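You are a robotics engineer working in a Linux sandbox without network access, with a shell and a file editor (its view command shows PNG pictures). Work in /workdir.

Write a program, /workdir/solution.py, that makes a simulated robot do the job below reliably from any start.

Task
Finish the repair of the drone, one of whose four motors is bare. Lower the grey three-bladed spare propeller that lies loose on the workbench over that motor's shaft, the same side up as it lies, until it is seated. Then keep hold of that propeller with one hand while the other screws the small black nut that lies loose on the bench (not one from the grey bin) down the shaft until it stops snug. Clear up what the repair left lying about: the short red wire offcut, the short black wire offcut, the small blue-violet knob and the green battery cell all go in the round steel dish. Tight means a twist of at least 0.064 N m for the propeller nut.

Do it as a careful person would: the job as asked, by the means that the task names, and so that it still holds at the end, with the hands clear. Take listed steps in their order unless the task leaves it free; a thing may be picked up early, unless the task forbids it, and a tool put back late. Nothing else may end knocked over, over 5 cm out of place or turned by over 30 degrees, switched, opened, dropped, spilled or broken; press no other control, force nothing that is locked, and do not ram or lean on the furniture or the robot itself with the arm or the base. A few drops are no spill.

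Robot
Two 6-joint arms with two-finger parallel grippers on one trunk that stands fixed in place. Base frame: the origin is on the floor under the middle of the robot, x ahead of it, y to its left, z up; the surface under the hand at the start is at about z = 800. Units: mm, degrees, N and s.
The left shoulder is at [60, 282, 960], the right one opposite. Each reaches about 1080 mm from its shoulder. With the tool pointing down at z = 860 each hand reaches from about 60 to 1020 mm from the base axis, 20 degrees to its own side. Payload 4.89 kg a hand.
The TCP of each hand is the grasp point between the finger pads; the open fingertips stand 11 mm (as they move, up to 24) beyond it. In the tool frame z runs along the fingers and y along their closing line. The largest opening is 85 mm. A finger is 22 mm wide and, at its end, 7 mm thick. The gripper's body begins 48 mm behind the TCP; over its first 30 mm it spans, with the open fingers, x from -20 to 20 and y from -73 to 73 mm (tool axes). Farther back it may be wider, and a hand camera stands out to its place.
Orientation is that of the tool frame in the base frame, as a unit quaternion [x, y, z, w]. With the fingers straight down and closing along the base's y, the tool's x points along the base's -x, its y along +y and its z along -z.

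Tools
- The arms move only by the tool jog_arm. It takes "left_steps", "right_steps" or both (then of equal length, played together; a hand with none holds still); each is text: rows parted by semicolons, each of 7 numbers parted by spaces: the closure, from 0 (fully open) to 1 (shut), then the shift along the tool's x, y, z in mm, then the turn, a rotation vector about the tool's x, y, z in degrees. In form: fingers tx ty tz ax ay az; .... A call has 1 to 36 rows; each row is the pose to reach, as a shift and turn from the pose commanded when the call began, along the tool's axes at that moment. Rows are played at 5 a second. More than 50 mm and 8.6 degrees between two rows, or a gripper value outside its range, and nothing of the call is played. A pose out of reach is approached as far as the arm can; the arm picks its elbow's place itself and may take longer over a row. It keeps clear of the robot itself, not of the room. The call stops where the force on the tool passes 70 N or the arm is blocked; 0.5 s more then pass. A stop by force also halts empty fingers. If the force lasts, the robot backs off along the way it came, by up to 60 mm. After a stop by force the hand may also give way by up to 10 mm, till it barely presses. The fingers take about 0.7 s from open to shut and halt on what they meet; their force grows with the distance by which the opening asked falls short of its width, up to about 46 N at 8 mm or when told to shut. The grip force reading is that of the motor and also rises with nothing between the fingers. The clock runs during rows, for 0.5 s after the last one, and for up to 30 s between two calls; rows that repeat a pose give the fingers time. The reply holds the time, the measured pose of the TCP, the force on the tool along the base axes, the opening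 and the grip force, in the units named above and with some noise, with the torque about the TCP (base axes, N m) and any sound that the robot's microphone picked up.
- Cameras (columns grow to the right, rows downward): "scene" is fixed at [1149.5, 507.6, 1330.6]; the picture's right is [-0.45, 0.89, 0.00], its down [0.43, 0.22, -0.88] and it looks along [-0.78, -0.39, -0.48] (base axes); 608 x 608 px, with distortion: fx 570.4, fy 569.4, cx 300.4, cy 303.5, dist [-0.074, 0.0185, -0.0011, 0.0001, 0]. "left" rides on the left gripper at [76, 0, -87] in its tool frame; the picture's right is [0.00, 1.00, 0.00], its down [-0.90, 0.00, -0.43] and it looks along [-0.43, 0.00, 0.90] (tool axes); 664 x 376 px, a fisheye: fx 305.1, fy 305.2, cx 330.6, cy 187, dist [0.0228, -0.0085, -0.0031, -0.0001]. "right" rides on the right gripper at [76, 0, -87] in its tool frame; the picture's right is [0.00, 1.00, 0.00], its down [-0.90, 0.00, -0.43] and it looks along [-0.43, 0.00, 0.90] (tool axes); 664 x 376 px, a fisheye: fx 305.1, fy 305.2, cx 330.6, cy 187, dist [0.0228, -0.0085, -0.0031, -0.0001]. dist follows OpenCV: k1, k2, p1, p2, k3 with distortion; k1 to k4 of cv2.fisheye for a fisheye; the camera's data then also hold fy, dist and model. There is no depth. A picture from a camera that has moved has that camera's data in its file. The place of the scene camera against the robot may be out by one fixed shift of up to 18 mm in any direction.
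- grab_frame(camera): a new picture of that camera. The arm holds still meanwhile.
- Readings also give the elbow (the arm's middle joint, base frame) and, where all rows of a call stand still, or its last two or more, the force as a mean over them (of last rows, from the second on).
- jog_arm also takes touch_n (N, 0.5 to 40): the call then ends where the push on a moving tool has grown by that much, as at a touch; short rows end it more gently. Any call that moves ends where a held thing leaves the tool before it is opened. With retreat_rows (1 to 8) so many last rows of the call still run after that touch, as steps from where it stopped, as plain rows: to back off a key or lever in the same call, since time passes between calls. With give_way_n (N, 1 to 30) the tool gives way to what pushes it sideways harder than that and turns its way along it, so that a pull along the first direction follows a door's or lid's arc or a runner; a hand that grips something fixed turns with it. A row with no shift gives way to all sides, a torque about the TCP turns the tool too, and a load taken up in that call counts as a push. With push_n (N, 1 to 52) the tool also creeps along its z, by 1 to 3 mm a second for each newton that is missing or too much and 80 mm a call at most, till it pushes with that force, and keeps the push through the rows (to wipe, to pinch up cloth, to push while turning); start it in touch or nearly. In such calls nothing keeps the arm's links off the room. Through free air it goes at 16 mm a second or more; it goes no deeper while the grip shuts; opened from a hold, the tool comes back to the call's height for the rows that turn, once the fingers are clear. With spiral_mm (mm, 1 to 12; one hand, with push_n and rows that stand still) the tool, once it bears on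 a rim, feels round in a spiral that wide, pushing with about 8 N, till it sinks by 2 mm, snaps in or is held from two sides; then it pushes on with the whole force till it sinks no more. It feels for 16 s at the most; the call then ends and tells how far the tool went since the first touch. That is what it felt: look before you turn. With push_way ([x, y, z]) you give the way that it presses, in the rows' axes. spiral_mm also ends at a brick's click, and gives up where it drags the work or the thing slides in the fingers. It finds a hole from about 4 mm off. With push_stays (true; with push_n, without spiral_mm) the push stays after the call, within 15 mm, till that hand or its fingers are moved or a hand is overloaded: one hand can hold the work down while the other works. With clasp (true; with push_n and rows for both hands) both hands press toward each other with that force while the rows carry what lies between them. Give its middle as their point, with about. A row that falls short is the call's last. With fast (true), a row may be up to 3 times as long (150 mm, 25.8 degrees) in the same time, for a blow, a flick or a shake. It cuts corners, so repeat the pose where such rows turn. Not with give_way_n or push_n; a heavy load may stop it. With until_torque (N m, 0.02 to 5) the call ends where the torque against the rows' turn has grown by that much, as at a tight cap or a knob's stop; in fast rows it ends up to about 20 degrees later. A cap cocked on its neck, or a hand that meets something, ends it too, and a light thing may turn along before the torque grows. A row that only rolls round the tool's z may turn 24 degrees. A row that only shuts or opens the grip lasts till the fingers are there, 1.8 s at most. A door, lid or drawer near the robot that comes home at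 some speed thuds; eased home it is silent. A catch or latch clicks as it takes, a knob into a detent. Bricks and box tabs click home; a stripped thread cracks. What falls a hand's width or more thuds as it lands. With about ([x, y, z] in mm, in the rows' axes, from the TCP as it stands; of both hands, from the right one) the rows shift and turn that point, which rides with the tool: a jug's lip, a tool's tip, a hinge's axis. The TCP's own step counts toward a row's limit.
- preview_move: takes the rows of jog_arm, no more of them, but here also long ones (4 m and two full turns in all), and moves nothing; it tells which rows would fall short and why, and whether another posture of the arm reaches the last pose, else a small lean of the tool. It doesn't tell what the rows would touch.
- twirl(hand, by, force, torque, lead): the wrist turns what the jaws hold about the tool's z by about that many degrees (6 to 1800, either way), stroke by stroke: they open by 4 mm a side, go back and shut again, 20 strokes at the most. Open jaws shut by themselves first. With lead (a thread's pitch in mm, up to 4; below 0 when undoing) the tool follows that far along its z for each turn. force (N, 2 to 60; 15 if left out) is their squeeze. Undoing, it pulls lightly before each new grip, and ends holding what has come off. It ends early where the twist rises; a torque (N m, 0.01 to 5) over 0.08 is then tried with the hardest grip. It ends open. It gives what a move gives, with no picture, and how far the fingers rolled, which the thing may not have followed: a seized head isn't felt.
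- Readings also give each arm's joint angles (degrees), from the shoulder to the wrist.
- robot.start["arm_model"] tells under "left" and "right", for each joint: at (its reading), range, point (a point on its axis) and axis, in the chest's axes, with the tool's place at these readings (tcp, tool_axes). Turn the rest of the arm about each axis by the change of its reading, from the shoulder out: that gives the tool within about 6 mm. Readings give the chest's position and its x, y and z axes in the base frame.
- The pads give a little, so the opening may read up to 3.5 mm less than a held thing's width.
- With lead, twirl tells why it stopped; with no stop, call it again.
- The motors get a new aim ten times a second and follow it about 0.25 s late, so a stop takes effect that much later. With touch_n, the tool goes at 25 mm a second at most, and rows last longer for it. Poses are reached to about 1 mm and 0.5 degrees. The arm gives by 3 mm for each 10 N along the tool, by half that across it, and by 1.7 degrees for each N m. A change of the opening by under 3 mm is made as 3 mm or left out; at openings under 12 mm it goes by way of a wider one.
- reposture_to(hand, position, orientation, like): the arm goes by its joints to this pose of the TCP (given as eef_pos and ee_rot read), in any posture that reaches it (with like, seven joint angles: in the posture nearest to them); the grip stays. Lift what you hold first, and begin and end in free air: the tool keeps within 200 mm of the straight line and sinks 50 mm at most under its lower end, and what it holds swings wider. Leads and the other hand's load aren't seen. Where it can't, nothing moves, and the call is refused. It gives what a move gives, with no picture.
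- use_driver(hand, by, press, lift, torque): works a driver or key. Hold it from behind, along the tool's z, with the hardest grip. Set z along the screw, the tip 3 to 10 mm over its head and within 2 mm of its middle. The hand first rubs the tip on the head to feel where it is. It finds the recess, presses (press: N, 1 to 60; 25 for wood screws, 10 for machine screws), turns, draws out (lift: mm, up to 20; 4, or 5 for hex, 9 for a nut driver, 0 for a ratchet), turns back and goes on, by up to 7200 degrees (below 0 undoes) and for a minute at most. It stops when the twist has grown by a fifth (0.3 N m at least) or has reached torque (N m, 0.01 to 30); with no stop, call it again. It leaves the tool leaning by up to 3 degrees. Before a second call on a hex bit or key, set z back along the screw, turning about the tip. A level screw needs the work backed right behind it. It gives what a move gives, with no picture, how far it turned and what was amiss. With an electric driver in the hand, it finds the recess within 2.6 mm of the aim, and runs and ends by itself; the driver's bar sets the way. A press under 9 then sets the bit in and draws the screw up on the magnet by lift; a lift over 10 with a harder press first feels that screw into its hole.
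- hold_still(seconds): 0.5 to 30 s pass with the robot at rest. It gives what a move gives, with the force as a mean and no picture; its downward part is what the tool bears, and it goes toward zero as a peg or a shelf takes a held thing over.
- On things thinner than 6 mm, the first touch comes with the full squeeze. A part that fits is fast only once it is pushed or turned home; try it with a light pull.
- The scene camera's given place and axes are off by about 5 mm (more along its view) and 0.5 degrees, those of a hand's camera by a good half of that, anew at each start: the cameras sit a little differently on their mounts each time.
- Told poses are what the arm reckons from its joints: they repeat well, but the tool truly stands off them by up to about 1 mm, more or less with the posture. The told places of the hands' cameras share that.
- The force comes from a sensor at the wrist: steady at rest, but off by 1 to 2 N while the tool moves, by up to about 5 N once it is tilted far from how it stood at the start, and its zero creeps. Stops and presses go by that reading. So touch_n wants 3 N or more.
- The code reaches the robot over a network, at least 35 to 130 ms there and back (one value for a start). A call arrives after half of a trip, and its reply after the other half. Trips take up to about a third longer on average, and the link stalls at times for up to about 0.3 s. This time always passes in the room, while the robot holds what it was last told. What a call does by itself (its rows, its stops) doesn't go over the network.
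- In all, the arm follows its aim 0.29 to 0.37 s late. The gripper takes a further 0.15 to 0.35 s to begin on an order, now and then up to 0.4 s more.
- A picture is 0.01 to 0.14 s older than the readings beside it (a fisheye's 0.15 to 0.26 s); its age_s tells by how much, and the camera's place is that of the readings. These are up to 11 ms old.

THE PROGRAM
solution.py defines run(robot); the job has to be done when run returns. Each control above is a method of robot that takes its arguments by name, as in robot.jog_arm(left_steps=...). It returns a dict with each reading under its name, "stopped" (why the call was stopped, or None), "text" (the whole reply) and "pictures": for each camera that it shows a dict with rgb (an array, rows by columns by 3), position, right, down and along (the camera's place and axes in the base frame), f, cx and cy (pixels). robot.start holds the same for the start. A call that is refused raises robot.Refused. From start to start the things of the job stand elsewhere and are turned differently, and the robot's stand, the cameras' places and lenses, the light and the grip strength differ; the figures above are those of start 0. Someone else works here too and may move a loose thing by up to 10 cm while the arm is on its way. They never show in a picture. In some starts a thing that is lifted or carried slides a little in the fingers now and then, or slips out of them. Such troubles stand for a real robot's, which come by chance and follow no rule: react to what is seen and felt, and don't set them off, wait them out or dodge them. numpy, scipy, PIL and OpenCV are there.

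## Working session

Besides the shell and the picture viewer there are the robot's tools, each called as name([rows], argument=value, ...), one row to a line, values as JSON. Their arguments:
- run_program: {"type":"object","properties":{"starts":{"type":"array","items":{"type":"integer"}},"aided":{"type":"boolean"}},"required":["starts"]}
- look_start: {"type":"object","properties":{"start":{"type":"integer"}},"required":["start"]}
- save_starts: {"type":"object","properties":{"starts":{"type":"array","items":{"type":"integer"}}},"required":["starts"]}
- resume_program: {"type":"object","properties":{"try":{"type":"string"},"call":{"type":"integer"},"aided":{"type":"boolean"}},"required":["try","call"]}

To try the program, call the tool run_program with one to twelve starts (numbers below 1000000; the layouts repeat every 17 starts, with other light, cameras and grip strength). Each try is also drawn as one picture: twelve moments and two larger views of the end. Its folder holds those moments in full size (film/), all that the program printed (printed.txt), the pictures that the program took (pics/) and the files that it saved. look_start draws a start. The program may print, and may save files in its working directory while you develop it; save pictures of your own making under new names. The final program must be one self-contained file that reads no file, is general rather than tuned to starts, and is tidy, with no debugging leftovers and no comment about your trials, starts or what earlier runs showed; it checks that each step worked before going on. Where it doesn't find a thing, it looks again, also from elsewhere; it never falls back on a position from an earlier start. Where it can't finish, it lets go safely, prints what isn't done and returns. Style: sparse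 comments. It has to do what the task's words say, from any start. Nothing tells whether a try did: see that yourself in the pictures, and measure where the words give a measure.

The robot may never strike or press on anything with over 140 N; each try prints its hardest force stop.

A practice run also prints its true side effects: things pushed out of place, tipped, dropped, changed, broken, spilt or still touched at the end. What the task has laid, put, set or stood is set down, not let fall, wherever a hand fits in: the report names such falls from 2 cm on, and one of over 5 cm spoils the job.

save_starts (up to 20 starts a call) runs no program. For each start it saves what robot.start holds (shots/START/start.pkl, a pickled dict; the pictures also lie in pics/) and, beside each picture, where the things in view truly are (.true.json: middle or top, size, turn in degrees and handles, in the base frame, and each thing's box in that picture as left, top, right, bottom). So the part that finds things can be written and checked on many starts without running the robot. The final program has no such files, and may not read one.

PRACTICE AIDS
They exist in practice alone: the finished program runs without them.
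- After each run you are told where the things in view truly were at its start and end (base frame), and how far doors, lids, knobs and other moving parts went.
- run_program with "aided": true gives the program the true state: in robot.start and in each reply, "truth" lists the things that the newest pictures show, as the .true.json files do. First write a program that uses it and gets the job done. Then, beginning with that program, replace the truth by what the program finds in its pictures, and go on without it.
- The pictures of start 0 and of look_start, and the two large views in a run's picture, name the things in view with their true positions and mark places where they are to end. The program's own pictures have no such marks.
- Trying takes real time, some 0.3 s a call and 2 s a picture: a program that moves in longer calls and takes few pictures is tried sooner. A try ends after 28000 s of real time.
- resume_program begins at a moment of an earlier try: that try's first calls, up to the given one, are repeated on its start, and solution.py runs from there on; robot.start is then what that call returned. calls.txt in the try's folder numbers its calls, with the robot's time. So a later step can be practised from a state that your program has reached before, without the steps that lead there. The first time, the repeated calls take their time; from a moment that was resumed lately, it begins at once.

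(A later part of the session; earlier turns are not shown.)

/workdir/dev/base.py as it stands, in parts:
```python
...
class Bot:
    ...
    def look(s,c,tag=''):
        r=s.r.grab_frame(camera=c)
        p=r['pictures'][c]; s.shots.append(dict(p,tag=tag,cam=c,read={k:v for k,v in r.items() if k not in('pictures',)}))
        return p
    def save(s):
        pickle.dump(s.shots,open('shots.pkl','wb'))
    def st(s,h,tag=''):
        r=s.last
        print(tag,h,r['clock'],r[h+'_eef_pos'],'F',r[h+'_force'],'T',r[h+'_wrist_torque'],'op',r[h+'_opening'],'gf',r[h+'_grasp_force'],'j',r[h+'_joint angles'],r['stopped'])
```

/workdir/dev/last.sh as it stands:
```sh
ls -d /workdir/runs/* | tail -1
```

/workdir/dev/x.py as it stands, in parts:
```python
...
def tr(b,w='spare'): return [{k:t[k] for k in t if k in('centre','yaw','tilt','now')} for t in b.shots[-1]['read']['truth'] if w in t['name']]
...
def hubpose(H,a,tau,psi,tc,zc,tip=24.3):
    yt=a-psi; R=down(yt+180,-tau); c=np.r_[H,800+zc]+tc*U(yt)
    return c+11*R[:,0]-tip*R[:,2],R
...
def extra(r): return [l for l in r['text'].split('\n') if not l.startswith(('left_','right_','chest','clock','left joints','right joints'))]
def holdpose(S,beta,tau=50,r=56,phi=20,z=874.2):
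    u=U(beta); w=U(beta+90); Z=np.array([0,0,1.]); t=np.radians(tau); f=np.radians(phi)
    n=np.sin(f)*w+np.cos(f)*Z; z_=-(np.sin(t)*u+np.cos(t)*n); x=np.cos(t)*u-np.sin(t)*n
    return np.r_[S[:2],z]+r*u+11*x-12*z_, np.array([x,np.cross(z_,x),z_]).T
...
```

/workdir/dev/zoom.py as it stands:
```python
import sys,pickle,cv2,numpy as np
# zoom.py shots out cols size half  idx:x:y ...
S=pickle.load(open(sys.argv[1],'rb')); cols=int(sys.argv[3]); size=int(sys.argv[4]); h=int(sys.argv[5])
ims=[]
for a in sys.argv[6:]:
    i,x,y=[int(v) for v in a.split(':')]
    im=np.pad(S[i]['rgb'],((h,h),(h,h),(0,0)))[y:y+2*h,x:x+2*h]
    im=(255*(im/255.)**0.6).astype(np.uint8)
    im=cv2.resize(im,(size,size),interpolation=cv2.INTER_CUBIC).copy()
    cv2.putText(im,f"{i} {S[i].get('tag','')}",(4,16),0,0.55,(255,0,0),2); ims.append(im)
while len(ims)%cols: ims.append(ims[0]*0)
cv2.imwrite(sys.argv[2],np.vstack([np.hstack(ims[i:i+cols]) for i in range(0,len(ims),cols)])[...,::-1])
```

resume_program(try="010_start0", call=75, aided=true)

```text
start 0: the program ran to its end; ended at 164 s after 40 calls; force stops 0; side effects: nut fr is still touched; spare prop cw is still touched; picture: runs/011_start0/film.png
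truly, at the start (base frame, mm): drone motor middle [752.0, 77.0, 859.0], turned to 0.0 degrees (shut 0.0, open 360.0); clockwise spare propeller middle [481.0, 427.0, 805.0], turned -15.0 degrees; lithium cell middle [319.0, -85.0, 809.0], turned 17.0 degrees; steel parts dish middle [481.0, -291.0, 815.0], turned -122.0 degrees; control knob middle [386.0, -76.0, 810.0], turned -37.0 degrees; wire offcut middle [436.0, 1.0, 802.0], turned -35.0 degrees; wire offcut middle [503.0, -39.0, 802.0], turned -57.0 degrees; propeller nut middle [701.0, -110.0, 879.0], turned 180.0 degrees; deep kit box catch middle [635.0, -254.0, 854.0], turned to 90.0 degrees (shut 0.0, open 90.0); anticlockwise propeller middle [692.0, -97.0, 873.0], turned 180.0 degrees; drone motor middle [701.0, -110.0, 859.0], turned to -0.0 degrees (shut 0.0, open 360.0); pitch stick middle [688.0, 364.0, 861.0], turned to 0.0 degrees (shut -28.0, open 28.0); joystick module middle [662.0, -294.0, 851.0], turned 67.0 degrees; sensor board middle [681.0, -239.0, 833.0], turned -113.0 degrees; deep kit box catch middle [601.0, -335.0, 854.0], turned to 90.0 degrees (shut 0.0, open 90.0); servo plug middle [616.0, -338.0, 857.0], turned 167.0 degrees
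truly, at the end (base frame, mm): drone motor middle [752.0, 78.0, 859.0], turned to -1.0 degrees (shut 0.0, open 360.0); clockwise spare propeller middle [768.0, 77.0, 873.0], turned 63.0 degrees; lithium cell middle [319.0, -85.0, 809.0], turned 17.0 degrees; steel parts dish middle [481.0, -291.0, 815.0], turned -122.0 degrees; control knob middle [386.0, -76.0, 810.0], turned -37.0 degrees; wire offcut middle [436.0, 1.0, 802.0], turned -35.0 degrees; wire offcut middle [503.0, -39.0, 802.0], turned -57.0 degrees; propeller nut middle [752.0, 78.0, 884.0], turned 180.0 degrees; test probe middle [706.0, 165.0, 805.0], turned 177.0 degrees; anticlockwise propeller middle [692.0, -96.0, 873.0], turned 180.0 degrees; propeller nut middle [700.0, -109.0, 879.0], turned 180.0 degrees; drone motor middle [700.0, -109.0, 859.0], turned to 0.0 degrees (shut 0.0, open 360.0); quadcopter drone middle [850.0, -48.0, 858.0], turned 165.0 degrees; test probe middle [716.0, 221.0, 805.0], turned 174.0 degrees; black power lead middle [816.0, -100.0, 858.0]; brown power lead middle [816.0, -105.0, 855.0]
truly, parts that move: drone motor turns from 0 (shut) to 360 (open) degrees: 0 at the start, -1.1 to 0 on the way, -1.1 at the end; deep kit box catch turns from 0 (shut) to 90 (open) degrees: 90 at the start, 90 to 90 on the way, 90 at the end; drone motor turns from 0 (shut) to 360 (open) degrees: -0 at the start, -0 to -0 on the way, 0 at the end; pitch stick turns from -28 (shut) to 28 (open) degrees: 0 at the start, 0 to 0 on the way, 0 at the end; deep kit box catch turns from 0 (shut) to 90 (open) degrees: 90 at the start, 90 to 90 on the way, 90 at the end; drone motor turns from 0 (shut) to 360 (open) degrees: -0.3 at the start, -0.4 to -0.3 on the way, -0.4 at the end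; radio power switch slides from 0 (shut) to 8 (open) mm: -0 at the start, -0 to -0 on the way, -0 at the end; thumb stick turns from -25 (shut) to 25 (open) degrees: -0 at the start, -0 to -0 on the way, -0 at the end
every row is in reach
   settle 0 [0.2 0.4 0.5] [ 0.08 -0.31  0.41]
   settle 1 [-0.3 -0.8 -0.5] [-0.04  0.16 -0.16]
   settle 2 [0.4 0.2 0.9] [-0.04  0.16 -0.16]
   settle 3 [-0.6 -0.2 -0.4] [-0.04  0.16 -0.16]
   settle 4 [0.1 0.3 0.2] [-0.02 -0.26  0.41]
grip left 130.1 [569.4, 49.0, 827.0] F [0.0, -0.4, 0.2] T [0.05, 0.02, 0.0] op 8.0 gf 45.9 j [23.7, 30.9, 0.0, 99.9, 131.0, 89.9, -36.4] None
lift left 132.0 [570.1, 49.4, 857.8] F [0.3, -0.1, -0.3] T [0.02, 0.06, -0.02] op 8.0 gf 45.6 j [23.7, 28.2, 0.0, 98.6, 127.0, 89.9, -36.5] None
[{'centre': [570.0, 50.0, 834.0], 'yaw': 180.0, 'tilt': 0}, {'centre': [701.0, -110.0, 879.0], 'yaw': 180.0, 'tilt': 0}]
hold right 144.8 [685.0, 48.9, 872.5] F [-1.7, -3.9, 0.2] T [0.11, 0.07, 0.07] op 15.0 gf 17.7 j [23.1, 43.8, 0.0, 102.5, 198.2, 77.6, 15.9] None
over left 146.3 [751.9, 77.0, 949.6] F [-0.2, 0.2, 0.1] T [-0.02, 0.01, -0.02] op 8.0 gf 45.5 j [16.4, 41.1, 0.0, 62.0, 102.9, 90.1, -43.8] None
(np.float32(0.474173), array([751.91,  77.68]))
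   settle 0 [ 0.2  0.1 -0.3] [ 0.04 -0.16 -0.16]
hover left 148.6 [751.8, 76.8, 915.3] F [0.1, -0.2, 0.2] T [0.02, 0.02, 0.01] op 8.0 gf 45.2 j [16.4, 42.5, 0.0, 64.8, 107.1, 90.1, -43.7] None
[751.7  76.7 914.4] [0.2, -0.2, 0.2] []
[751.8  76.7 913.2] [0.0, -0.2, -0.1] []
[751.9  76.5 912.3] [0.1, -0.4, 0.0] []
[751.7  76.4 911.3] [-0.1, -0.1, 0.1] []
[751.7  76.4 910.7] [-0.5, -0.3, 1.1] []
[751.7  76.4 910.6] [-0.4, -0.4, 2.7] []
[752.5  77.4 907.5] [3.9, -1.2, -1.0] []
[752.5  77.4 907.5] [3.5, 0.0, 0.6] []
[752.4  77.4 907.5] [3.0, 0.3, 2.5] []
[752.4  77.4 907.5] [2.8, 0.4, 4.4] []
[752.4  77.4 907.5] [2.2, 0.7, 6.2] []
[{'centre': [752.0, 78.0, 884.0], 'yaw': 180.0, 'tilt': 0}, {'centre': [700.0, -109.0, 879.0], 'yaw': 180.0, 'tilt': 0}]
```

```bash
cd /workdir; d=$(sh dev/last.sh); head -8 $d/printed.txt | cut -c1-160; python3 dev/zoom.py $d/shots.pkl v/a.png 4 330 45 0:330:230 1:330:230 2:330:230 3:330:210 4:330:230 5:330:230 6:330:260; tail -4 $d/calls.txt
```

```text
every row is in reach
   settle 0 [0.2 0.4 0.5] [ 0.08 -0.31  0.41]
   settle 1 [-0.3 -0.8 -0.5] [-0.04  0.16 -0.16]
   settle 2 [0.4 0.2 0.9] [-0.04  0.16 -0.16]
   settle 3 [-0.6 -0.2 -0.4] [-0.04  0.16 -0.16]
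   settle 4 [0.1 0.3 0.2] [-0.02 -0.26  0.41]
grip left 130.1 [569.4, 49.0, 827.0] F [0.0, -0.4, 0.2] T [0.05, 0.02, 0.0] op 8.0 gf 45.9 j [23.7, 30.9, 0.0, 99.9, 131.0, 89.9, -36.4] None
lift left 132.0 [570.1, 49.4, 857.8] F [0.3, -0.1, -0.3] T [0.02, 0.06, -0.02] op 8.0 gf 45.6 j [23.7, 28.2, 0.0, 98.6, 127.0, 89.9, -36.5] None
112 162.2 s jog_arm
113 163.5 s jog_arm
114 163.6 s grab_frame
115 163.8 s grab_frame
```

View /workdir/v/a.png

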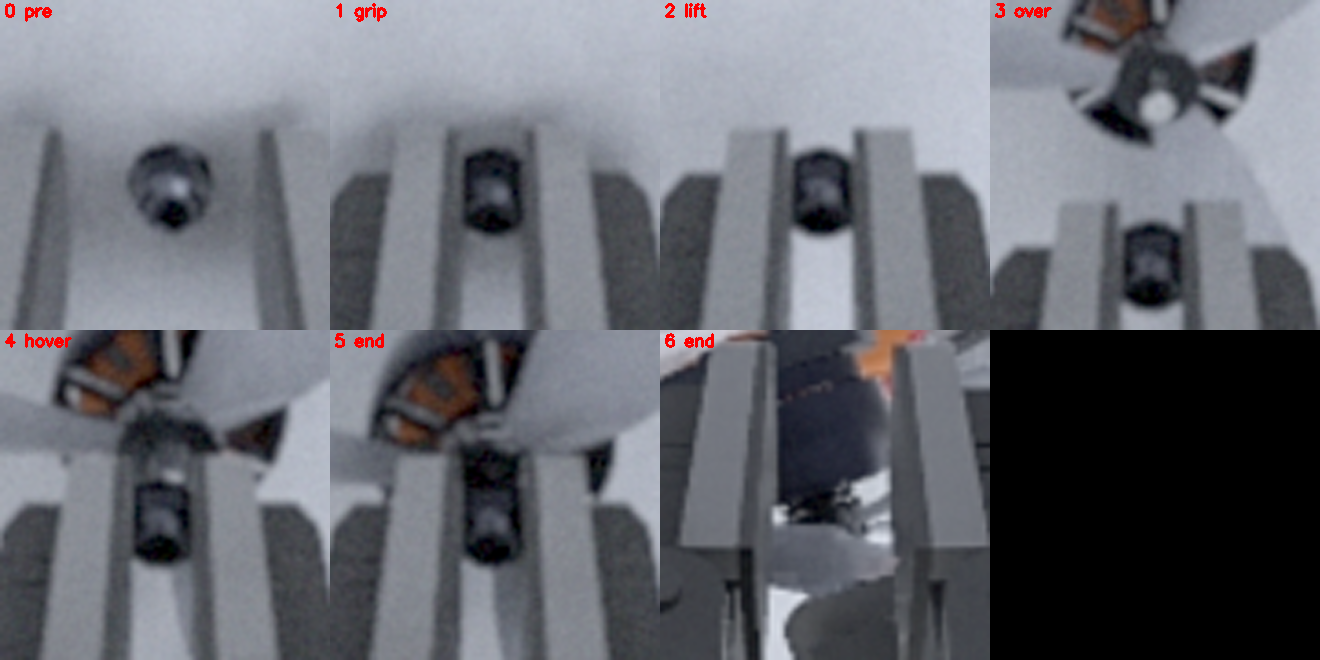

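```bash
cd /workdir; cat > dev/e11.py <<'E'
def run(robot):
    b=Bot(robot); h='left'; b.cl['right']=1-11/85
    for k,by in enumerate((360,720,1800,1800)):
        r=b.last=robot.twirl(hand=h,by=by,force=20,torque=0.1,lead=0.8); b.st(h,'twirl'); b.st('right','   '); print(extra(r))
        b.look(h,'tw'); print([t for t in b.shots[-1]['read']['truth'] if 'nut' in t['name']][0],tr(b,'motor')[0])
        if r['stopped'] or 'twist' in r['text']: break
    print(r['text'],r.keys())
    b.save()
E
cat dev/base.py dev/cam.py dev/det.py dev/x.py dev/e11.py > solution.py
```

```text
(no output)
```

resume_program(try="011_start0", call=111, aided=true)

```text
start 0: the program ran to its end; ended at 327 s after 8 calls; force stops 0; side effects: spare prop cw is still touched; picture: runs/012_start0/film.png
truly, at the start (base frame, mm): drone motor middle [752.0, 77.0, 859.0], turned to 0.0 degrees (shut 0.0, open 360.0); clockwise spare propeller middle [481.0, 427.0, 805.0], turned -15.0 degrees; lithium cell middle [319.0, -85.0, 809.0], turned 17.0 degrees; steel parts dish middle [481.0, -291.0, 815.0], turned -122.0 degrees; control knob middle [386.0, -76.0, 810.0], turned -37.0 degrees; wire offcut middle [436.0, 1.0, 802.0], turned -35.0 degrees; wire offcut middle [503.0, -39.0, 802.0], turned -57.0 degrees; propeller nut middle [701.0, -110.0, 879.0], turned 180.0 degrees; deep kit box catch middle [635.0, -254.0, 854.0], turned to 90.0 degrees (shut 0.0, open 90.0); anticlockwise propeller middle [692.0, -97.0, 873.0], turned 180.0 degrees; drone motor middle [701.0, -110.0, 859.0], turned to -0.0 degrees (shut 0.0, open 360.0); pitch stick middle [688.0, 364.0, 861.0], turned to 0.0 degrees (shut -28.0, open 28.0); joystick module middle [662.0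, -294.0, 851.0], turned 67.0 degrees; sensor board middle [681.0, -239.0, 833.0], turned -113.0 degrees; deep kit box catch middle [601.0, -335.0, 854.0], turned to 90.0 degrees (shut 0.0, open 90.0); servo plug middle [616.0, -338.0, 857.0], turned 167.0 degrees
truly, at the end (base frame, mm): drone motor middle [752.0, 78.0, 859.0], turned to -1.1 degrees (shut 0.0, open 360.0); clockwise spare propeller middle [769.0, 77.0, 873.0], turned 63.0 degrees; lithium cell middle [319.0, -85.0, 809.0], turned 17.0 degrees; steel parts dish middle [481.0, -291.0, 815.0], turned -122.0 degrees; control knob middle [386.0, -76.0, 810.0], turned -37.0 degrees; wire offcut middle [436.0, 1.0, 802.0], turned -35.0 degrees; wire offcut middle [503.0, -39.0, 802.0], turned -57.0 degrees; propeller nut middle [752.0, 78.0, 879.0], turned 180.0 degrees; test probe middle [706.0, 165.0, 805.0], turned 177.0 degrees; anticlockwise propeller middle [692.0, -96.0, 873.0], turned 180.0 degrees; propeller nut middle [700.0, -109.0, 879.0], turned 180.0 degrees; drone motor middle [700.0, -109.0, 859.0], turned to 0.0 degrees (shut 0.0, open 360.0); quadcopter drone middle [850.0, -48.0, 858.0], turned 165.0 degrees; test probe middle [716.0, 221.0, 805.0], turned 174.0 degrees; black power lead middle [816.0, -99.0, 858.0]; brown power lead middle [816.0, -104.0, 855.0]
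truly, parts that move: drone motor turns from 0 (shut) to 360 (open) degrees: 0 at the start, -1.1 to 0 on the way, -1.1 at the end; deep kit box catch turns from 0 (shut) to 90 (open) degrees: 90 at the start, 90 to 90 on the way, 90 at the end; drone motor turns from 0 (shut) to 360 (open) degrees: -0 at the start, -0 to -0 on the way, 0 at the end; pitch stick turns from -28 (shut) to 28 (open) degrees: 0 at the start, 0 to 0 on the way, 0 at the end; deep kit box catch turns from 0 (shut) to 90 (open) degrees: 90 at the start, 90 to 90 on the way, 90 at the end; drone motor turns from 0 (shut) to 360 (open) degrees: -0.4 at the start, -0.4 to -0.4 on the way, -0.4 at the end; thumb stick turns from -25 (shut) to 25 (open) degrees: -0 at the start, -0 to -0 on the way, -0 at the end; drone motor turns from 0 (shut) to 360 (open) degrees: -1.1 at the start, -1.4 to -1 on the way, -1.1 at the end
 -1.3}
twirl left 303.3 [752.5, 77.6, 903.0] F [0.0, -0.5, 0.0] T [0.07, -0.01, 0.0] op 14.0 gf 0.1 j [16.6, 43.3, 0.0, 65.0, 107.7, 91.0, -153.5] None
    right 303.3 [685.0, 49.8, 872.4] F [-0.6, -2.5, -0.1] T [0.18, 0.04, 0.22] op 15.0 gf 16.6 j [23.1, 43.9, 0.0, 102.4, 198.1, 77.4, 15.7] None
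['fingers rolled: 1010.0', 'strokes: 7']
{'name': 'propeller nut', 'centre': [752.0, 78.0, 879.0], 'size': [10.0, 9.0, 7.0], 'yaw': -110.0, 'tilt': 0, 'foot_top_z': [876.0, 883.0]} {'centre': [752.0, 78.0, 859.0], 'now': -1.4}
twirl left 326.9 [753.3, 77.3, 902.7] F [0.3, 0.1, 0.1] T [-0.01, 0.07, 0.02] op 14.0 gf 0.0 j [16.5, 43.6, 0.0, 64.4, 107.1, 90.6, -51.1] the twist at the wrist rose to the torque asked for
    right 326.9 [684.9, 49.9, 872.3] F [-2.1, -1.0, 0.2] T [0.11, 0.02, 0.22] op 15.0 gf 17.2 j [23.1, 43.9, 0.0, 102.4, 198.1, 77.3, 15.6] the twist at the wrist rose to the torque asked for
['fingers rolled: 62.0', 'strokes: 3', 'stopped: the twist at the wrist rose to the torque asked for']
{'name': 'propeller nut', 'centre': [752.0, 78.0, 879.0], 'size': [10.0, 9.0, 7.0], 'yaw': 180.0, 'tilt': 0, 'foot_top_z': [876.0, 883.0]} {'centre': [752.0, 78.0, 859.0], 'now': -1.1}
clock: 326.9
left_eef_pos: [753.3, 77.3, 902.7]
left_ee_rot: [0.556, 0.831, 0.003, -0.009]
left_force: [0.3, 0.1, 0.1]
left_mean force: [0.53, -0.13, -0.11]
left_wrist_torque: [-0.01, 0.07, 0.02]
left_opening: 14.0
left_grasp_force: 0.0
left_joint angles: [16.5, 43.6, 0.0, 64.4, 107.1, 90.6, -51.1]
left_elbow: [339.1, 330.2, 1268.0]
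right_eef_pos: [684.9, 49.9, 872.3]
right_ee_rot: [-0.107, 0.889, 0.238, 0.376]
right_force: [-2.1, -1.0, 0.2]
right_mean force: [-2.18, -0.64, 0.22]
right_wrist_torque: [0.11, 0.02, 0.22]
right_opening: 15.0
right_grasp_force: 17.2
right_joint angles: [23.1, 43.9, 0.0, 102.4, 198.1, 77.3, 15.6]
right_elbow: [328.1, -297.9, 1265.9]
chest position: [0.0, -0.1, 959.9]
chest axes: [[1.0, 0.0, 0.0], [0.0, 1.0, 0.0], [0.0, 0.0, 1.0]]
fingers rolled: 62.0
strokes: 3
stopped: the twist at the wrist rose to the torque asked for dict_keys(['stopped', 'text', 'clock', 'left_eef_pos', 'left_ee_rot', 'left_force', 'left_mean force', 'left_wrist_torque', 'left_opening', 'left_grasp_force', 'left_joint angles', 'left_elbow', 'right_eef_pos', 'right_ee_rot', 'right_force', 'right_mean force', 'right_wrist_torque', 'right_opening', 'right_grasp_force', 'right_joint angles', 'right_elbow', 'chest position', 'chest axes', 'fingers rolled', 'strokes', 'truth', 'pictures'])
```

```bash
cd /workdir; d=$(sh dev/last.sh); cut -c1-330 $d/printed.txt | grep -v "^left_\|^right_\|^chest"
```

```text
twirl left 189.3 [752.7, 78.1, 906.8] F [0.0, -0.8, 0.2] T [0.13, -0.01, -0.01] op 14.0 gf 0.1 j [16.2, 43.0, 0.0, 65.1, 107.6, 89.8, -43.1] None
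    right 189.3 [684.9, 49.7, 872.5] F [-0.9, -2.2, -0.3] T [0.16, 0.04, 0.23] op 15.0 gf 17.1 j [23.1, 43.9, 0.0, 102.4, 198.1, 77.4, 15.7] None
['fingers rolled: 360.0', 'strokes: 4']
{'name': 'propeller nut', 'centre': [752.0, 78.0, 883.0], 'size': [10.0, 9.0, 7.0], 'yaw': -179.0, 'tilt': 0, 'foot_top_z': [880.0, 887.0]} {'centre': [752.0, 78.0, 859.0], 'now': -1.3}
twirl left 240.2 [752.8, 78.0, 905.8] F [0.8, -0.5, -0.2] T [0.06, 0.12, 0.0] op 14.0 gf 0.0 j [16.3, 43.4, 0.0, 64.3, 106.6, 90.1, -43.3] None
    right 240.2 [685.0, 49.7, 872.5] F [-0.5, -2.5, -0.2] T [0.17, 0.02, 0.19] op 15.0 gf 17.2 j [23.1, 43.9, 0.0, 102.4, 198.1, 77.4, 15.7] None
['fingers rolled: 720.0', 'strokes: 6']
{'name': 'propeller nut', 'centre': [752.0, 78.0, 881.0], 'size': [10.0, 9.0, 7.0], 'yaw': -179.0, 'tilt': 0, 'foot_top_z': [878.0, 885.0]} {'centre': [752.0, 78.0, 859.0], 'now': -1.3}
twirl left 303.3 [752.5, 77.6, 903.0] F [0.0, -0.5, 0.0] T [0.07, -0.01, 0.0] op 14.0 gf 0.1 j [16.6, 43.3, 0.0, 65.0, 107.7, 91.0, -153.5] None
    right 303.3 [685.0, 49.8, 872.4] F [-0.6, -2.5, -0.1] T [0.18, 0.04, 0.22] op 15.0 gf 16.6 j [23.1, 43.9, 0.0, 102.4, 198.1, 77.4, 15.7] None
['fingers rolled: 1010.0', 'strokes: 7']
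{'name': 'propeller nut', 'centre': [752.0, 78.0, 879.0], 'size': [10.0, 9.0, 7.0], 'yaw': -110.0, 'tilt': 0, 'foot_top_z': [876.0, 883.0]} {'centre': [752.0, 78.0, 859.0], 'now': -1.4}
twirl left 326.9 [753.3, 77.3, 902.7] F [0.3, 0.1, 0.1] T [-0.01, 0.07, 0.02] op 14.0 gf 0.0 j [16.5, 43.6, 0.0, 64.4, 107.1, 90.6, -51.1] the twist at the wrist rose to the torque asked for
    right 326.9 [684.9, 49.9, 872.3] F [-2.1, -1.0, 0.2] T [0.11, 0.02, 0.22] op 15.0 gf 17.2 j [23.1, 43.9, 0.0, 102.4, 198.1, 77.3, 15.6] the twist at the wrist rose to the torque asked for
['fingers rolled: 62.0', 'strokes: 3', 'stopped: the twist at the wrist rose to the torque asked for']
{'name': 'propeller nut', 'centre': [752.0, 78.0, 879.0], 'size': [10.0, 9.0, 7.0], 'yaw': 180.0, 'tilt': 0, 'foot_top_z': [876.0, 883.0]} {'centre': [752.0, 78.0, 859.0], 'now': -1.1}
clock: 326.9
fingers rolled: 62.0
strokes: 3
stopped: the twist at the wrist rose to the torque asked for dict_keys(['stopped', 'text', 'clock', 'left_eef_pos', 'left_ee_rot', 'left_force', 'left_mean force', 'left_wrist_torque', 'left_opening', 'left_grasp_force', 'left_joint angles', 'left_elbow', 'right_eef_pos', 'right_ee_rot', 'right_force', 'right_mean force', 'right
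```

```bash
cd /workdir
tail -2 runs/012_start0/calls.txt; cat > dev/e12.py <<'E'
def run(robot):
    b=Bot(robot); h='left'; b.cl['right']=1-11/85
    for tq in (0.1,0.13,0.16,0.2,0.26,0.35):
        r=b.last=robot.twirl(hand=h,by=180,force=20,torque=tq,lead=0.8); print(tq,r['left_eef_pos'],r['right_force'],extra(r))
        b.look(h,'tw'); print(tr(b,'nut')[0],tr(b,'motor')[0],tr(b)[0])
E
cat dev/base.py dev/cam.py dev/det.py dev/x.py dev/e12.py > solution.py
```

```text
118 326.9 s twirl
119 327.1 s grab_frame
```

resume_program(try="012_start0", call=118, aided=true)

```text
start 0: the program ran to its end; ended at 487 s after 12 calls; force stops 0; side effects: spare prop cw is still touched; picture: runs/013_start0/film.png
truly, at the start (base frame, mm): drone motor middle [752.0, 77.0, 859.0], turned to 0.0 degrees (shut 0.0, open 360.0); clockwise spare propeller middle [481.0, 427.0, 805.0], turned -15.0 degrees; lithium cell middle [319.0, -85.0, 809.0], turned 17.0 degrees; steel parts dish middle [481.0, -291.0, 815.0], turned -122.0 degrees; control knob middle [386.0, -76.0, 810.0], turned -37.0 degrees; wire offcut middle [436.0, 1.0, 802.0], turned -35.0 degrees; wire offcut middle [503.0, -39.0, 802.0], turned -57.0 degrees; propeller nut middle [701.0, -110.0, 879.0], turned 180.0 degrees; deep kit box catch middle [635.0, -254.0, 854.0], turned to 90.0 degrees (shut 0.0, open 90.0); anticlockwise propeller middle [692.0, -97.0, 873.0], turned 180.0 degrees; drone motor middle [701.0, -110.0, 859.0], turned to -0.0 degrees (shut 0.0, open 360.0); pitch stick middle [688.0, 364.0, 861.0], turned to 0.0 degrees (shut -28.0, open 28.0); joystick module middle [662.0, -294.0, 851.0], turned 67.0 degrees; sensor board middle [681.0, -239.0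, 833.0], turned -113.0 degrees; deep kit box catch middle [601.0, -335.0, 854.0], turned to 90.0 degrees (shut 0.0, open 90.0); servo plug middle [616.0, -338.0, 857.0], turned 167.0 degrees
truly, at the end (base frame, mm): drone motor middle [754.0, 78.0, 859.0], turned to -0.1 degrees (shut 0.0, open 360.0); clockwise spare propeller middle [771.0, 77.0, 873.0], turned 62.0 degrees; lithium cell middle [319.0, -85.0, 809.0], turned 17.0 degrees; steel parts dish middle [481.0, -291.0, 815.0], turned -122.0 degrees; control knob middle [386.0, -76.0, 810.0], turned -37.0 degrees; wire offcut middle [436.0, 1.0, 802.0], turned -35.0 degrees; wire offcut middle [503.0, -39.0, 802.0], turned -57.0 degrees; propeller nut middle [754.0, 78.0, 879.0], turned 179.0 degrees; test probe middle [706.0, 165.0, 805.0], turned 177.0 degrees; anticlockwise propeller middle [693.0, -96.0, 873.0], turned 179.0 degrees; propeller nut middle [702.0, -109.0, 879.0], turned 179.0 degrees; drone motor middle [702.0, -109.0, 859.0], turned to 0.0 degrees (shut 0.0, open 360.0); quadcopter drone middle [851.0, -48.0, 859.0], turned 165.0 degrees; test probe middle [716.0, 221.0, 805.0], turned 174.0 degrees; black power lead middle [817.0, -100.0, 858.0]; brown power lead middle [817.0, -105.0, 855.0]
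truly, parts that move: drone motor turns from 0 (shut) to 360 (open) degrees: 0 at the start, 0 to 0 on the way, 0 at the end; deep kit box catch turns from 0 (shut) to 90 (open) degrees: 90 at the start, 90 to 90 on the way, 90 at the end; drone motor turns from 0 (shut) to 360 (open) degrees: -0 at the start, -0 to -0 on the way, -0 at the end; pitch stick turns from -28 (shut) to 28 (open) degrees: 0 at the start, 0 to 0 on the way, 0 at the end; deep kit box catch turns from 0 (shut) to 90 (open) degrees: 90 at the start, 90 to 90 on the way, 90 at the end; drone motor turns from 0 (shut) to 360 (open) degrees: -1 at the start, -1.4 to -1 on the way, -1.1 at the end; drone motor turns from 0 (shut) to 360 (open) degrees: 0 at the start, 0 to 0 on the way, 0 at the end; drone motor turns from 0 (shut) to 360 (open) degrees: -1.1 at the start, -1.3 to -1.1 on the way, -1.3 at the end
0.1 [753.6, 77.6, 902.7] [-2.0, -0.7, 0.5] ['fingers rolled: 104.0', 'strokes: 6', 'stopped: the twist at the wrist rose to the torque asked for']
{'centre': [753.0, 78.0, 879.0], 'yaw': 180.0, 'tilt': 0} {'centre': [753.0, 78.0, 859.0], 'now': -1.1} {'centre': [769.0, 77.0, 873.0], 'yaw': 63.0, 'tilt': 0}
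0.13 [753.5, 77.7, 902.5] [-1.8, -1.5, 0.5] ['fingers rolled: 161.0', 'strokes: 5', 'stopped: the twist at the wrist rose to the torque asked for']
{'centre': [753.0, 78.0, 879.0], 'yaw': 180.0, 'tilt': 0} {'centre': [753.0, 78.0, 859.0], 'now': -1.1} {'centre': [769.0, 77.0, 873.0], 'yaw': 63.0, 'tilt': 0}
0.16 [753.5, 77.8, 902.5] [-1.3, -0.8, 0.3] ['fingers rolled: 1.0', 'strokes: 2', 'stopped: the twist at the wrist rose to the torque asked for']
{'centre': [753.0, 78.0, 879.0], 'yaw': 180.0, 'tilt': 0} {'centre': [753.0, 78.0, 859.0], 'now': -1.1} {'centre': [769.0, 77.0, 873.0], 'yaw': 63.0, 'tilt': 0}
0.2 [753.6, 77.8, 902.2] [-1.9, -0.5, -0.1] ['fingers rolled: 180.0', 'strokes: 3']
{'centre': [753.0, 78.0, 879.0], 'yaw': 180.0, 'tilt': 0} {'centre': [753.0, 78.0, 859.0], 'now': -1.3} {'centre': [769.0, 77.0, 873.0], 'yaw': 63.0, 'tilt': 0}
0.26 [754.1, 77.8, 901.9] [-0.4, -0.5, 0.8] ['fingers rolled: 180.0', 'strokes: 3']
{'centre': [754.0, 78.0, 879.0], 'yaw': 179.0, 'tilt': 0} {'centre': [754.0, 78.0, 859.0], 'now': -0.8} {'centre': [770.0, 77.0, 873.0], 'yaw': 62.0, 'tilt': 0}
0.35 [754.4, 78.3, 901.9] [-1.1, -0.2, 0.3] ['fingers rolled: 180.0', 'strokes: 3']
{'centre': [754.0, 78.0, 879.0], 'yaw': 179.0, 'tilt': 0} {'centre': [754.0, 78.0, 859.0], 'now': -0.1} {'centre': [771.0, 77.0, 873.0], 'yaw': 62.0, 'tilt': 0}
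```

save_starts(starts=[17,18,19,20,21,22,23,24,25,26,27,28,29,30,31,32,33,34,35,36])

```text
shots/17: start.pkl, pics/000_scene.true.json, pics/000_right.true.json, pics/000_left.true.json
shots/18: start.pkl, pics/000_scene.true.json, pics/000_right.true.json, pics/000_left.true.json
shots/19: start.pkl, pics/000_scene.true.json, pics/000_right.true.json, pics/000_left.true.json
shots/20: start.pkl, pics/000_scene.true.json, pics/000_right.true.json, pics/000_left.true.json
shots/21: start.pkl, pics/000_scene.true.json, pics/000_right.true.json, pics/000_left.true.json
shots/22: start.pkl, pics/000_scene.true.json, pics/000_right.true.json, pics/000_left.true.json
shots/23: start.pkl, pics/000_scene.true.json, pics/000_right.true.json, pics/000_left.true.json
shots/24: start.pkl, pics/000_scene.true.json, pics/000_right.true.json, pics/000_left.true.json
shots/25: start.pkl, pics/000_scene.true.json, pics/000_right.true.json, pics/000_left.true.json
shots/26: start.pkl, pics/000_scene.true.json, pics/000_right.true.json, pics/000_left.true.json
shots/27: start.pkl, pics/000_scene.true.json, pics/000_right.true.json, pics/000_left.true.json
shots/28: start.pkl, pics/000_scene.true.json, pics/000_right.true.json, pics/000_left.true.json
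shots/29: start.pkl, pics/000_scene.true.json, pics/000_right.true.json, pics/000_left.true.json
shots/30: start.pkl, pics/000_scene.true.json, pics/000_right.true.json, pics/000_left.true.json
shots/31: start.pkl, pics/000_scene.true.json, pics/000_right.true.json, pics/000_left.true.json
shots/32: start.pkl, pics/000_scene.true.json, pics/000_right.true.json, pics/000_left.true.json
shots/33: start.pkl, pics/000_scene.true.json, pics/000_right.true.json, pics/000_left.true.json
shots/34: start.pkl, pics/000_scene.true.json, pics/000_right.true.json, pics/000_left.true.json
shots/35: start.pkl, pics/000_scene.true.json, pics/000_right.true.json, pics/000_left.true.json
shots/36: start.pkl, pics/000_scene.true.json, pics/000_right.true.json, pics/000_left.true.json
```

```bash
cd /workdir; ls; ls dev runs; cat dev/base.py dev/cam.py dev/det.py
```

```text
dev
pics
runs
shots
solution.py
start0
v
dev:
base.py
cam.py
det.py
e1.py
e10.py
e11.py
e12.py
e2.py
e3.py
e4.py
e5.py
e6.py
e7.py
e8.py
e9.py
last.sh
m1.py
m2.py
m3.py
m4.py
m5.py
mont.py
sheet.py
sheet2.py
x.py
zoom.py

runs:
002_start0
003_start1
004_start0
005_start0
006_start0
007_start0
008_start0
009_start0
010_start0
011_start0
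012_start0
013_start0
import numpy as np, cv2, pickle, time
from scipy.spatial.transform import Rotation as Rot

def down(yaw=0.0, tilt=0.0):
    """yaw about base z; tilt leans the fingers towards the tool's -x (away from the camera)."""
    R0=np.diag([-1.0,1.0,-1.0])
    return Rot.from_euler('z',yaw,degrees=True).as_matrix()@R0@Rot.from_euler('y',-tilt,degrees=True).as_matrix()

class Bot:
    def __init__(s,robot):
        s.r=robot; s.last=robot.start; s.cl={'left':0.0,'right':0.0}; s.shots=[]
        for h in s.cl:
            s.cl[h]=float(np.clip(1-s.last[h+'_opening']/85,0,1))
            if s.last[h+'_grasp_force']>10: s.cl[h]=1.0
    def pose(s,h):
        return np.array(s.last[h+'_eef_pos'],float),Rot.from_quat(s.last[h+'_ee_rot']).as_matrix()
    def jog(s,h,rows,**kw):
        txt=';'.join(' '.join('%.3f'%v for v in r) for r in rows)
        s.last=s.r.jog_arm(**{h+'_steps':txt},**kw); s.cl[h]=rows[-1][0]
        return s.last
    def move(s,h,p=None,R=None,cl=None,mm=45,deg=8,hold=0,**kw):
        p0,R0=s.pose(h)
        p=p0 if p is None else np.array(p,float); R=R0 if R is None else R
        cl=s.cl[h] if cl is None else cl
        while True:
            p0,R0=s.pose(h)
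            t=R0.T@(p-p0); w=Rot.from_matrix(R0.T@R).as_rotvec(degrees=True)
            n=max(1,int(np.ceil(max(np.linalg.norm(t)/mm,np.linalg.norm(w)/deg))))
            rows=[[cl,*(t*i/n),*(w*i/n)] for i in range(1,n+1)]
            rows+=rows[-1:]*hold
            r=s.jog(h,rows[:36],**kw)
            if len(rows)<=36 or r['stopped']: break
        return r
    def grip(s,h,cl,n=1):
        return s.jog(h,[[cl,0,0,0,0,0,0]]*n)
    def look(s,c,tag=''):
        r=s.r.grab_frame(camera=c)
        p=r['pictures'][c]; s.shots.append(dict(p,tag=tag,cam=c,read={k:v for k,v in r.items() if k not in('pictures',)}))
        return p
    def save(s):
        pickle.dump(s.shots,open('shots.pkl','wb'))
    def st(s,h,tag=''):
        r=s.last
        print(tag,h,r['clock'],r[h+'_eef_pos'],'F',r[h+'_force'],'T',r[h+'_wrist_torque'],'op',r[h+'_opening'],'gf',r[h+'_grasp_force'],'j',r[h+'_joint angles'],r['stopped'])
import numpy as np, cv2
class View:
    def __init__(s,p):
        s.rgb=np.asarray(p['rgb']); s.o=np.array(p['position'],float)
        M=np.array([p['right'],p['down'],p['along']],float).T
        U,_,Vt=np.linalg.svd(M); s.M=U@Vt
        s.f=np.array([p['f'],p.get('fy',p['f'])]); s.c=np.array([p['cx'],p['cy']]); s.k=np.array(p['dist'],float); s.model=p['model']
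    def px(s,P):
        q=(np.asarray(P,float)-s.o)@s.M
        if s.model=='fisheye':
            r=np.hypot(q[...,0],q[...,1])+1e-9; t=np.arctan2(r,q[...,2]); k=s.k
            d=t*(1+k[0]*t**2+k[1]*t**4+k[2]*t**6+k[3]*t**8)
            return q[...,:2]*(d/r)[...,None]*s.f+s.c
        x=q[...,0]/q[...,2]; y=q[...,1]/q[...,2]; r2=x*x+y*y; k=s.k
        g=1+k[0]*r2+k[1]*r2**2+k[4]*r2**3
        return np.stack([x*g+2*k[2]*x*y+k[3]*(r2+2*x*x),y*g+k[2]*(r2+2*y*y)+2*k[3]*x*y],-1)*s.f+s.c
    def ray(s,uv):
        m=(np.asarray(uv,float)-s.c)/s.f; d=np.linalg.norm(m,axis=-1)+1e-9; t=d.copy(); k=s.k
        for _ in range(8): t=d/(1+k[0]*t**2+k[1]*t**4+k[2]*t**6+k[3]*t**8)
        q=np.concatenate([m*(np.sin(t)/d)[...,None],np.cos(t)[...,None]],-1)
        return q@s.M.T
    def hit(s,uv,z):
        d=s.ray(uv); return s.o+d*((z-s.o[2])/d[...,2])[...,None]
    def ortho(s,c,half,res,z):
        g=np.arange(-half,half+1e-6,res); X,Y=np.meshgrid(c[0]+g,c[1]+g,indexing='ij')
        uv=s.px(np.stack([X,Y,np.full_like(X,z)],-1)).astype(np.float32)
        return cv2.remap(s.rgb,uv[...,0],uv[...,1],cv2.INTER_CUBIC)
def tri(vs,uvs):
    A=np.zeros((3,3)); b=np.zeros(3)
    for v,uv in zip(vs,uvs):
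        d=v.ray(np.array(uv,float)); N=np.eye(3)-np.outer(d,d); A+=N; b+=N@v.o
    P=np.linalg.solve(A,b); return P,[np.round(v.px(P)-uv,2) for v,uv in zip(vs,uvs)]
from scipy import ndimage as ni, optimize as op
def grey(im): return im.astype(np.float32).mean(2)
def peak(s):
    i,j=np.unravel_index(np.argmax(s),s.shape); out=[float(i),float(j)]
    if 0<i<s.shape[0]-1 and 0<j<s.shape[1]-1:
        for k,(a,c) in enumerate([(s[i-1,j],s[i+1,j]),(s[i,j-1],s[i,j+1])]):
            out[k]+=0.5*(a-c)/min(a-2*s[i,j]+c,-1e-9)
    return np.array(out),s[i,j]
def spokes(v,c,half=12,z=867.5,res=0.3):
    H=half+21; g=grey(v.ortho(c,H,res,z)); n=int(19/res); a=np.arange(-n,n+1)*res; X,Y=np.meshgrid(a,a,indexing='ij')
    best=(-9,)
    m=int(round((H-half)/res))
    for ang in np.arange(0,60,2.0):
        K=np.zeros_like(X)
        for k in range(6):
            t=np.radians(ang+60*k); u=X*np.cos(t)+Y*np.sin(t); w=-X*np.sin(t)+Y*np.cos(t)
            K+=(1-(w/0.9)**2)*np.exp(-w*w/(2*0.81))*((u>7.5)&(u<15))
        s=cv2.filter2D(g,-1,(K/np.abs(K).sum()).astype(np.float32))[m:-m,m:-m]
        p,val=peak(s)
        if val>best[0]: best=(val,np.array(c[:2])-H+(p+m)*res,ang)
    return best
def rings(g,radii,res,sat=4.0,signed=None):
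    g=cv2.GaussianBlur(g,(0,0),1.0); gx,gy=np.gradient(g/res); mag=np.hypot(gx,gy); w=1/(mag+sat)
    out=0
    for k,r in enumerate(radii):
        n=int((r+1.5)/res)+1; a=np.arange(-n,n+1)*res; X,Y=np.meshgrid(a,a,indexing='ij'); R=np.hypot(X,Y)+1e-6
        B=np.exp(-((R-r)/(1.5*res))**2/2); B/=B.sum(); f=lambda i,K:cv2.filter2D(i.astype(np.float32),-1,K.astype(np.float32))
        if signed and signed[k]: out=out+signed[k]*(f(gx*w,B*X/R)+f(gy*w,B*Y/R))
        else:
            q=w/(mag+1e-6); out=out+f((gx*gx-gy*gy)*q,B*(X*X-Y*Y)/R**2)+f(2*gx*gy*q,B*2*X*Y/R**2)
    return out
def circle(v,c,z,radii,signed,half,res=0.2,sat=20):
    H=half+max(radii)+2; s=rings(grey(v.ortho(c,H,res,z)),radii,res,sat,signed); m=int(round((H-half)/res))
    p,val=peak(s[m:-m,m:-m]); return val,np.array(c[:2])-H+(p+m)*res
```

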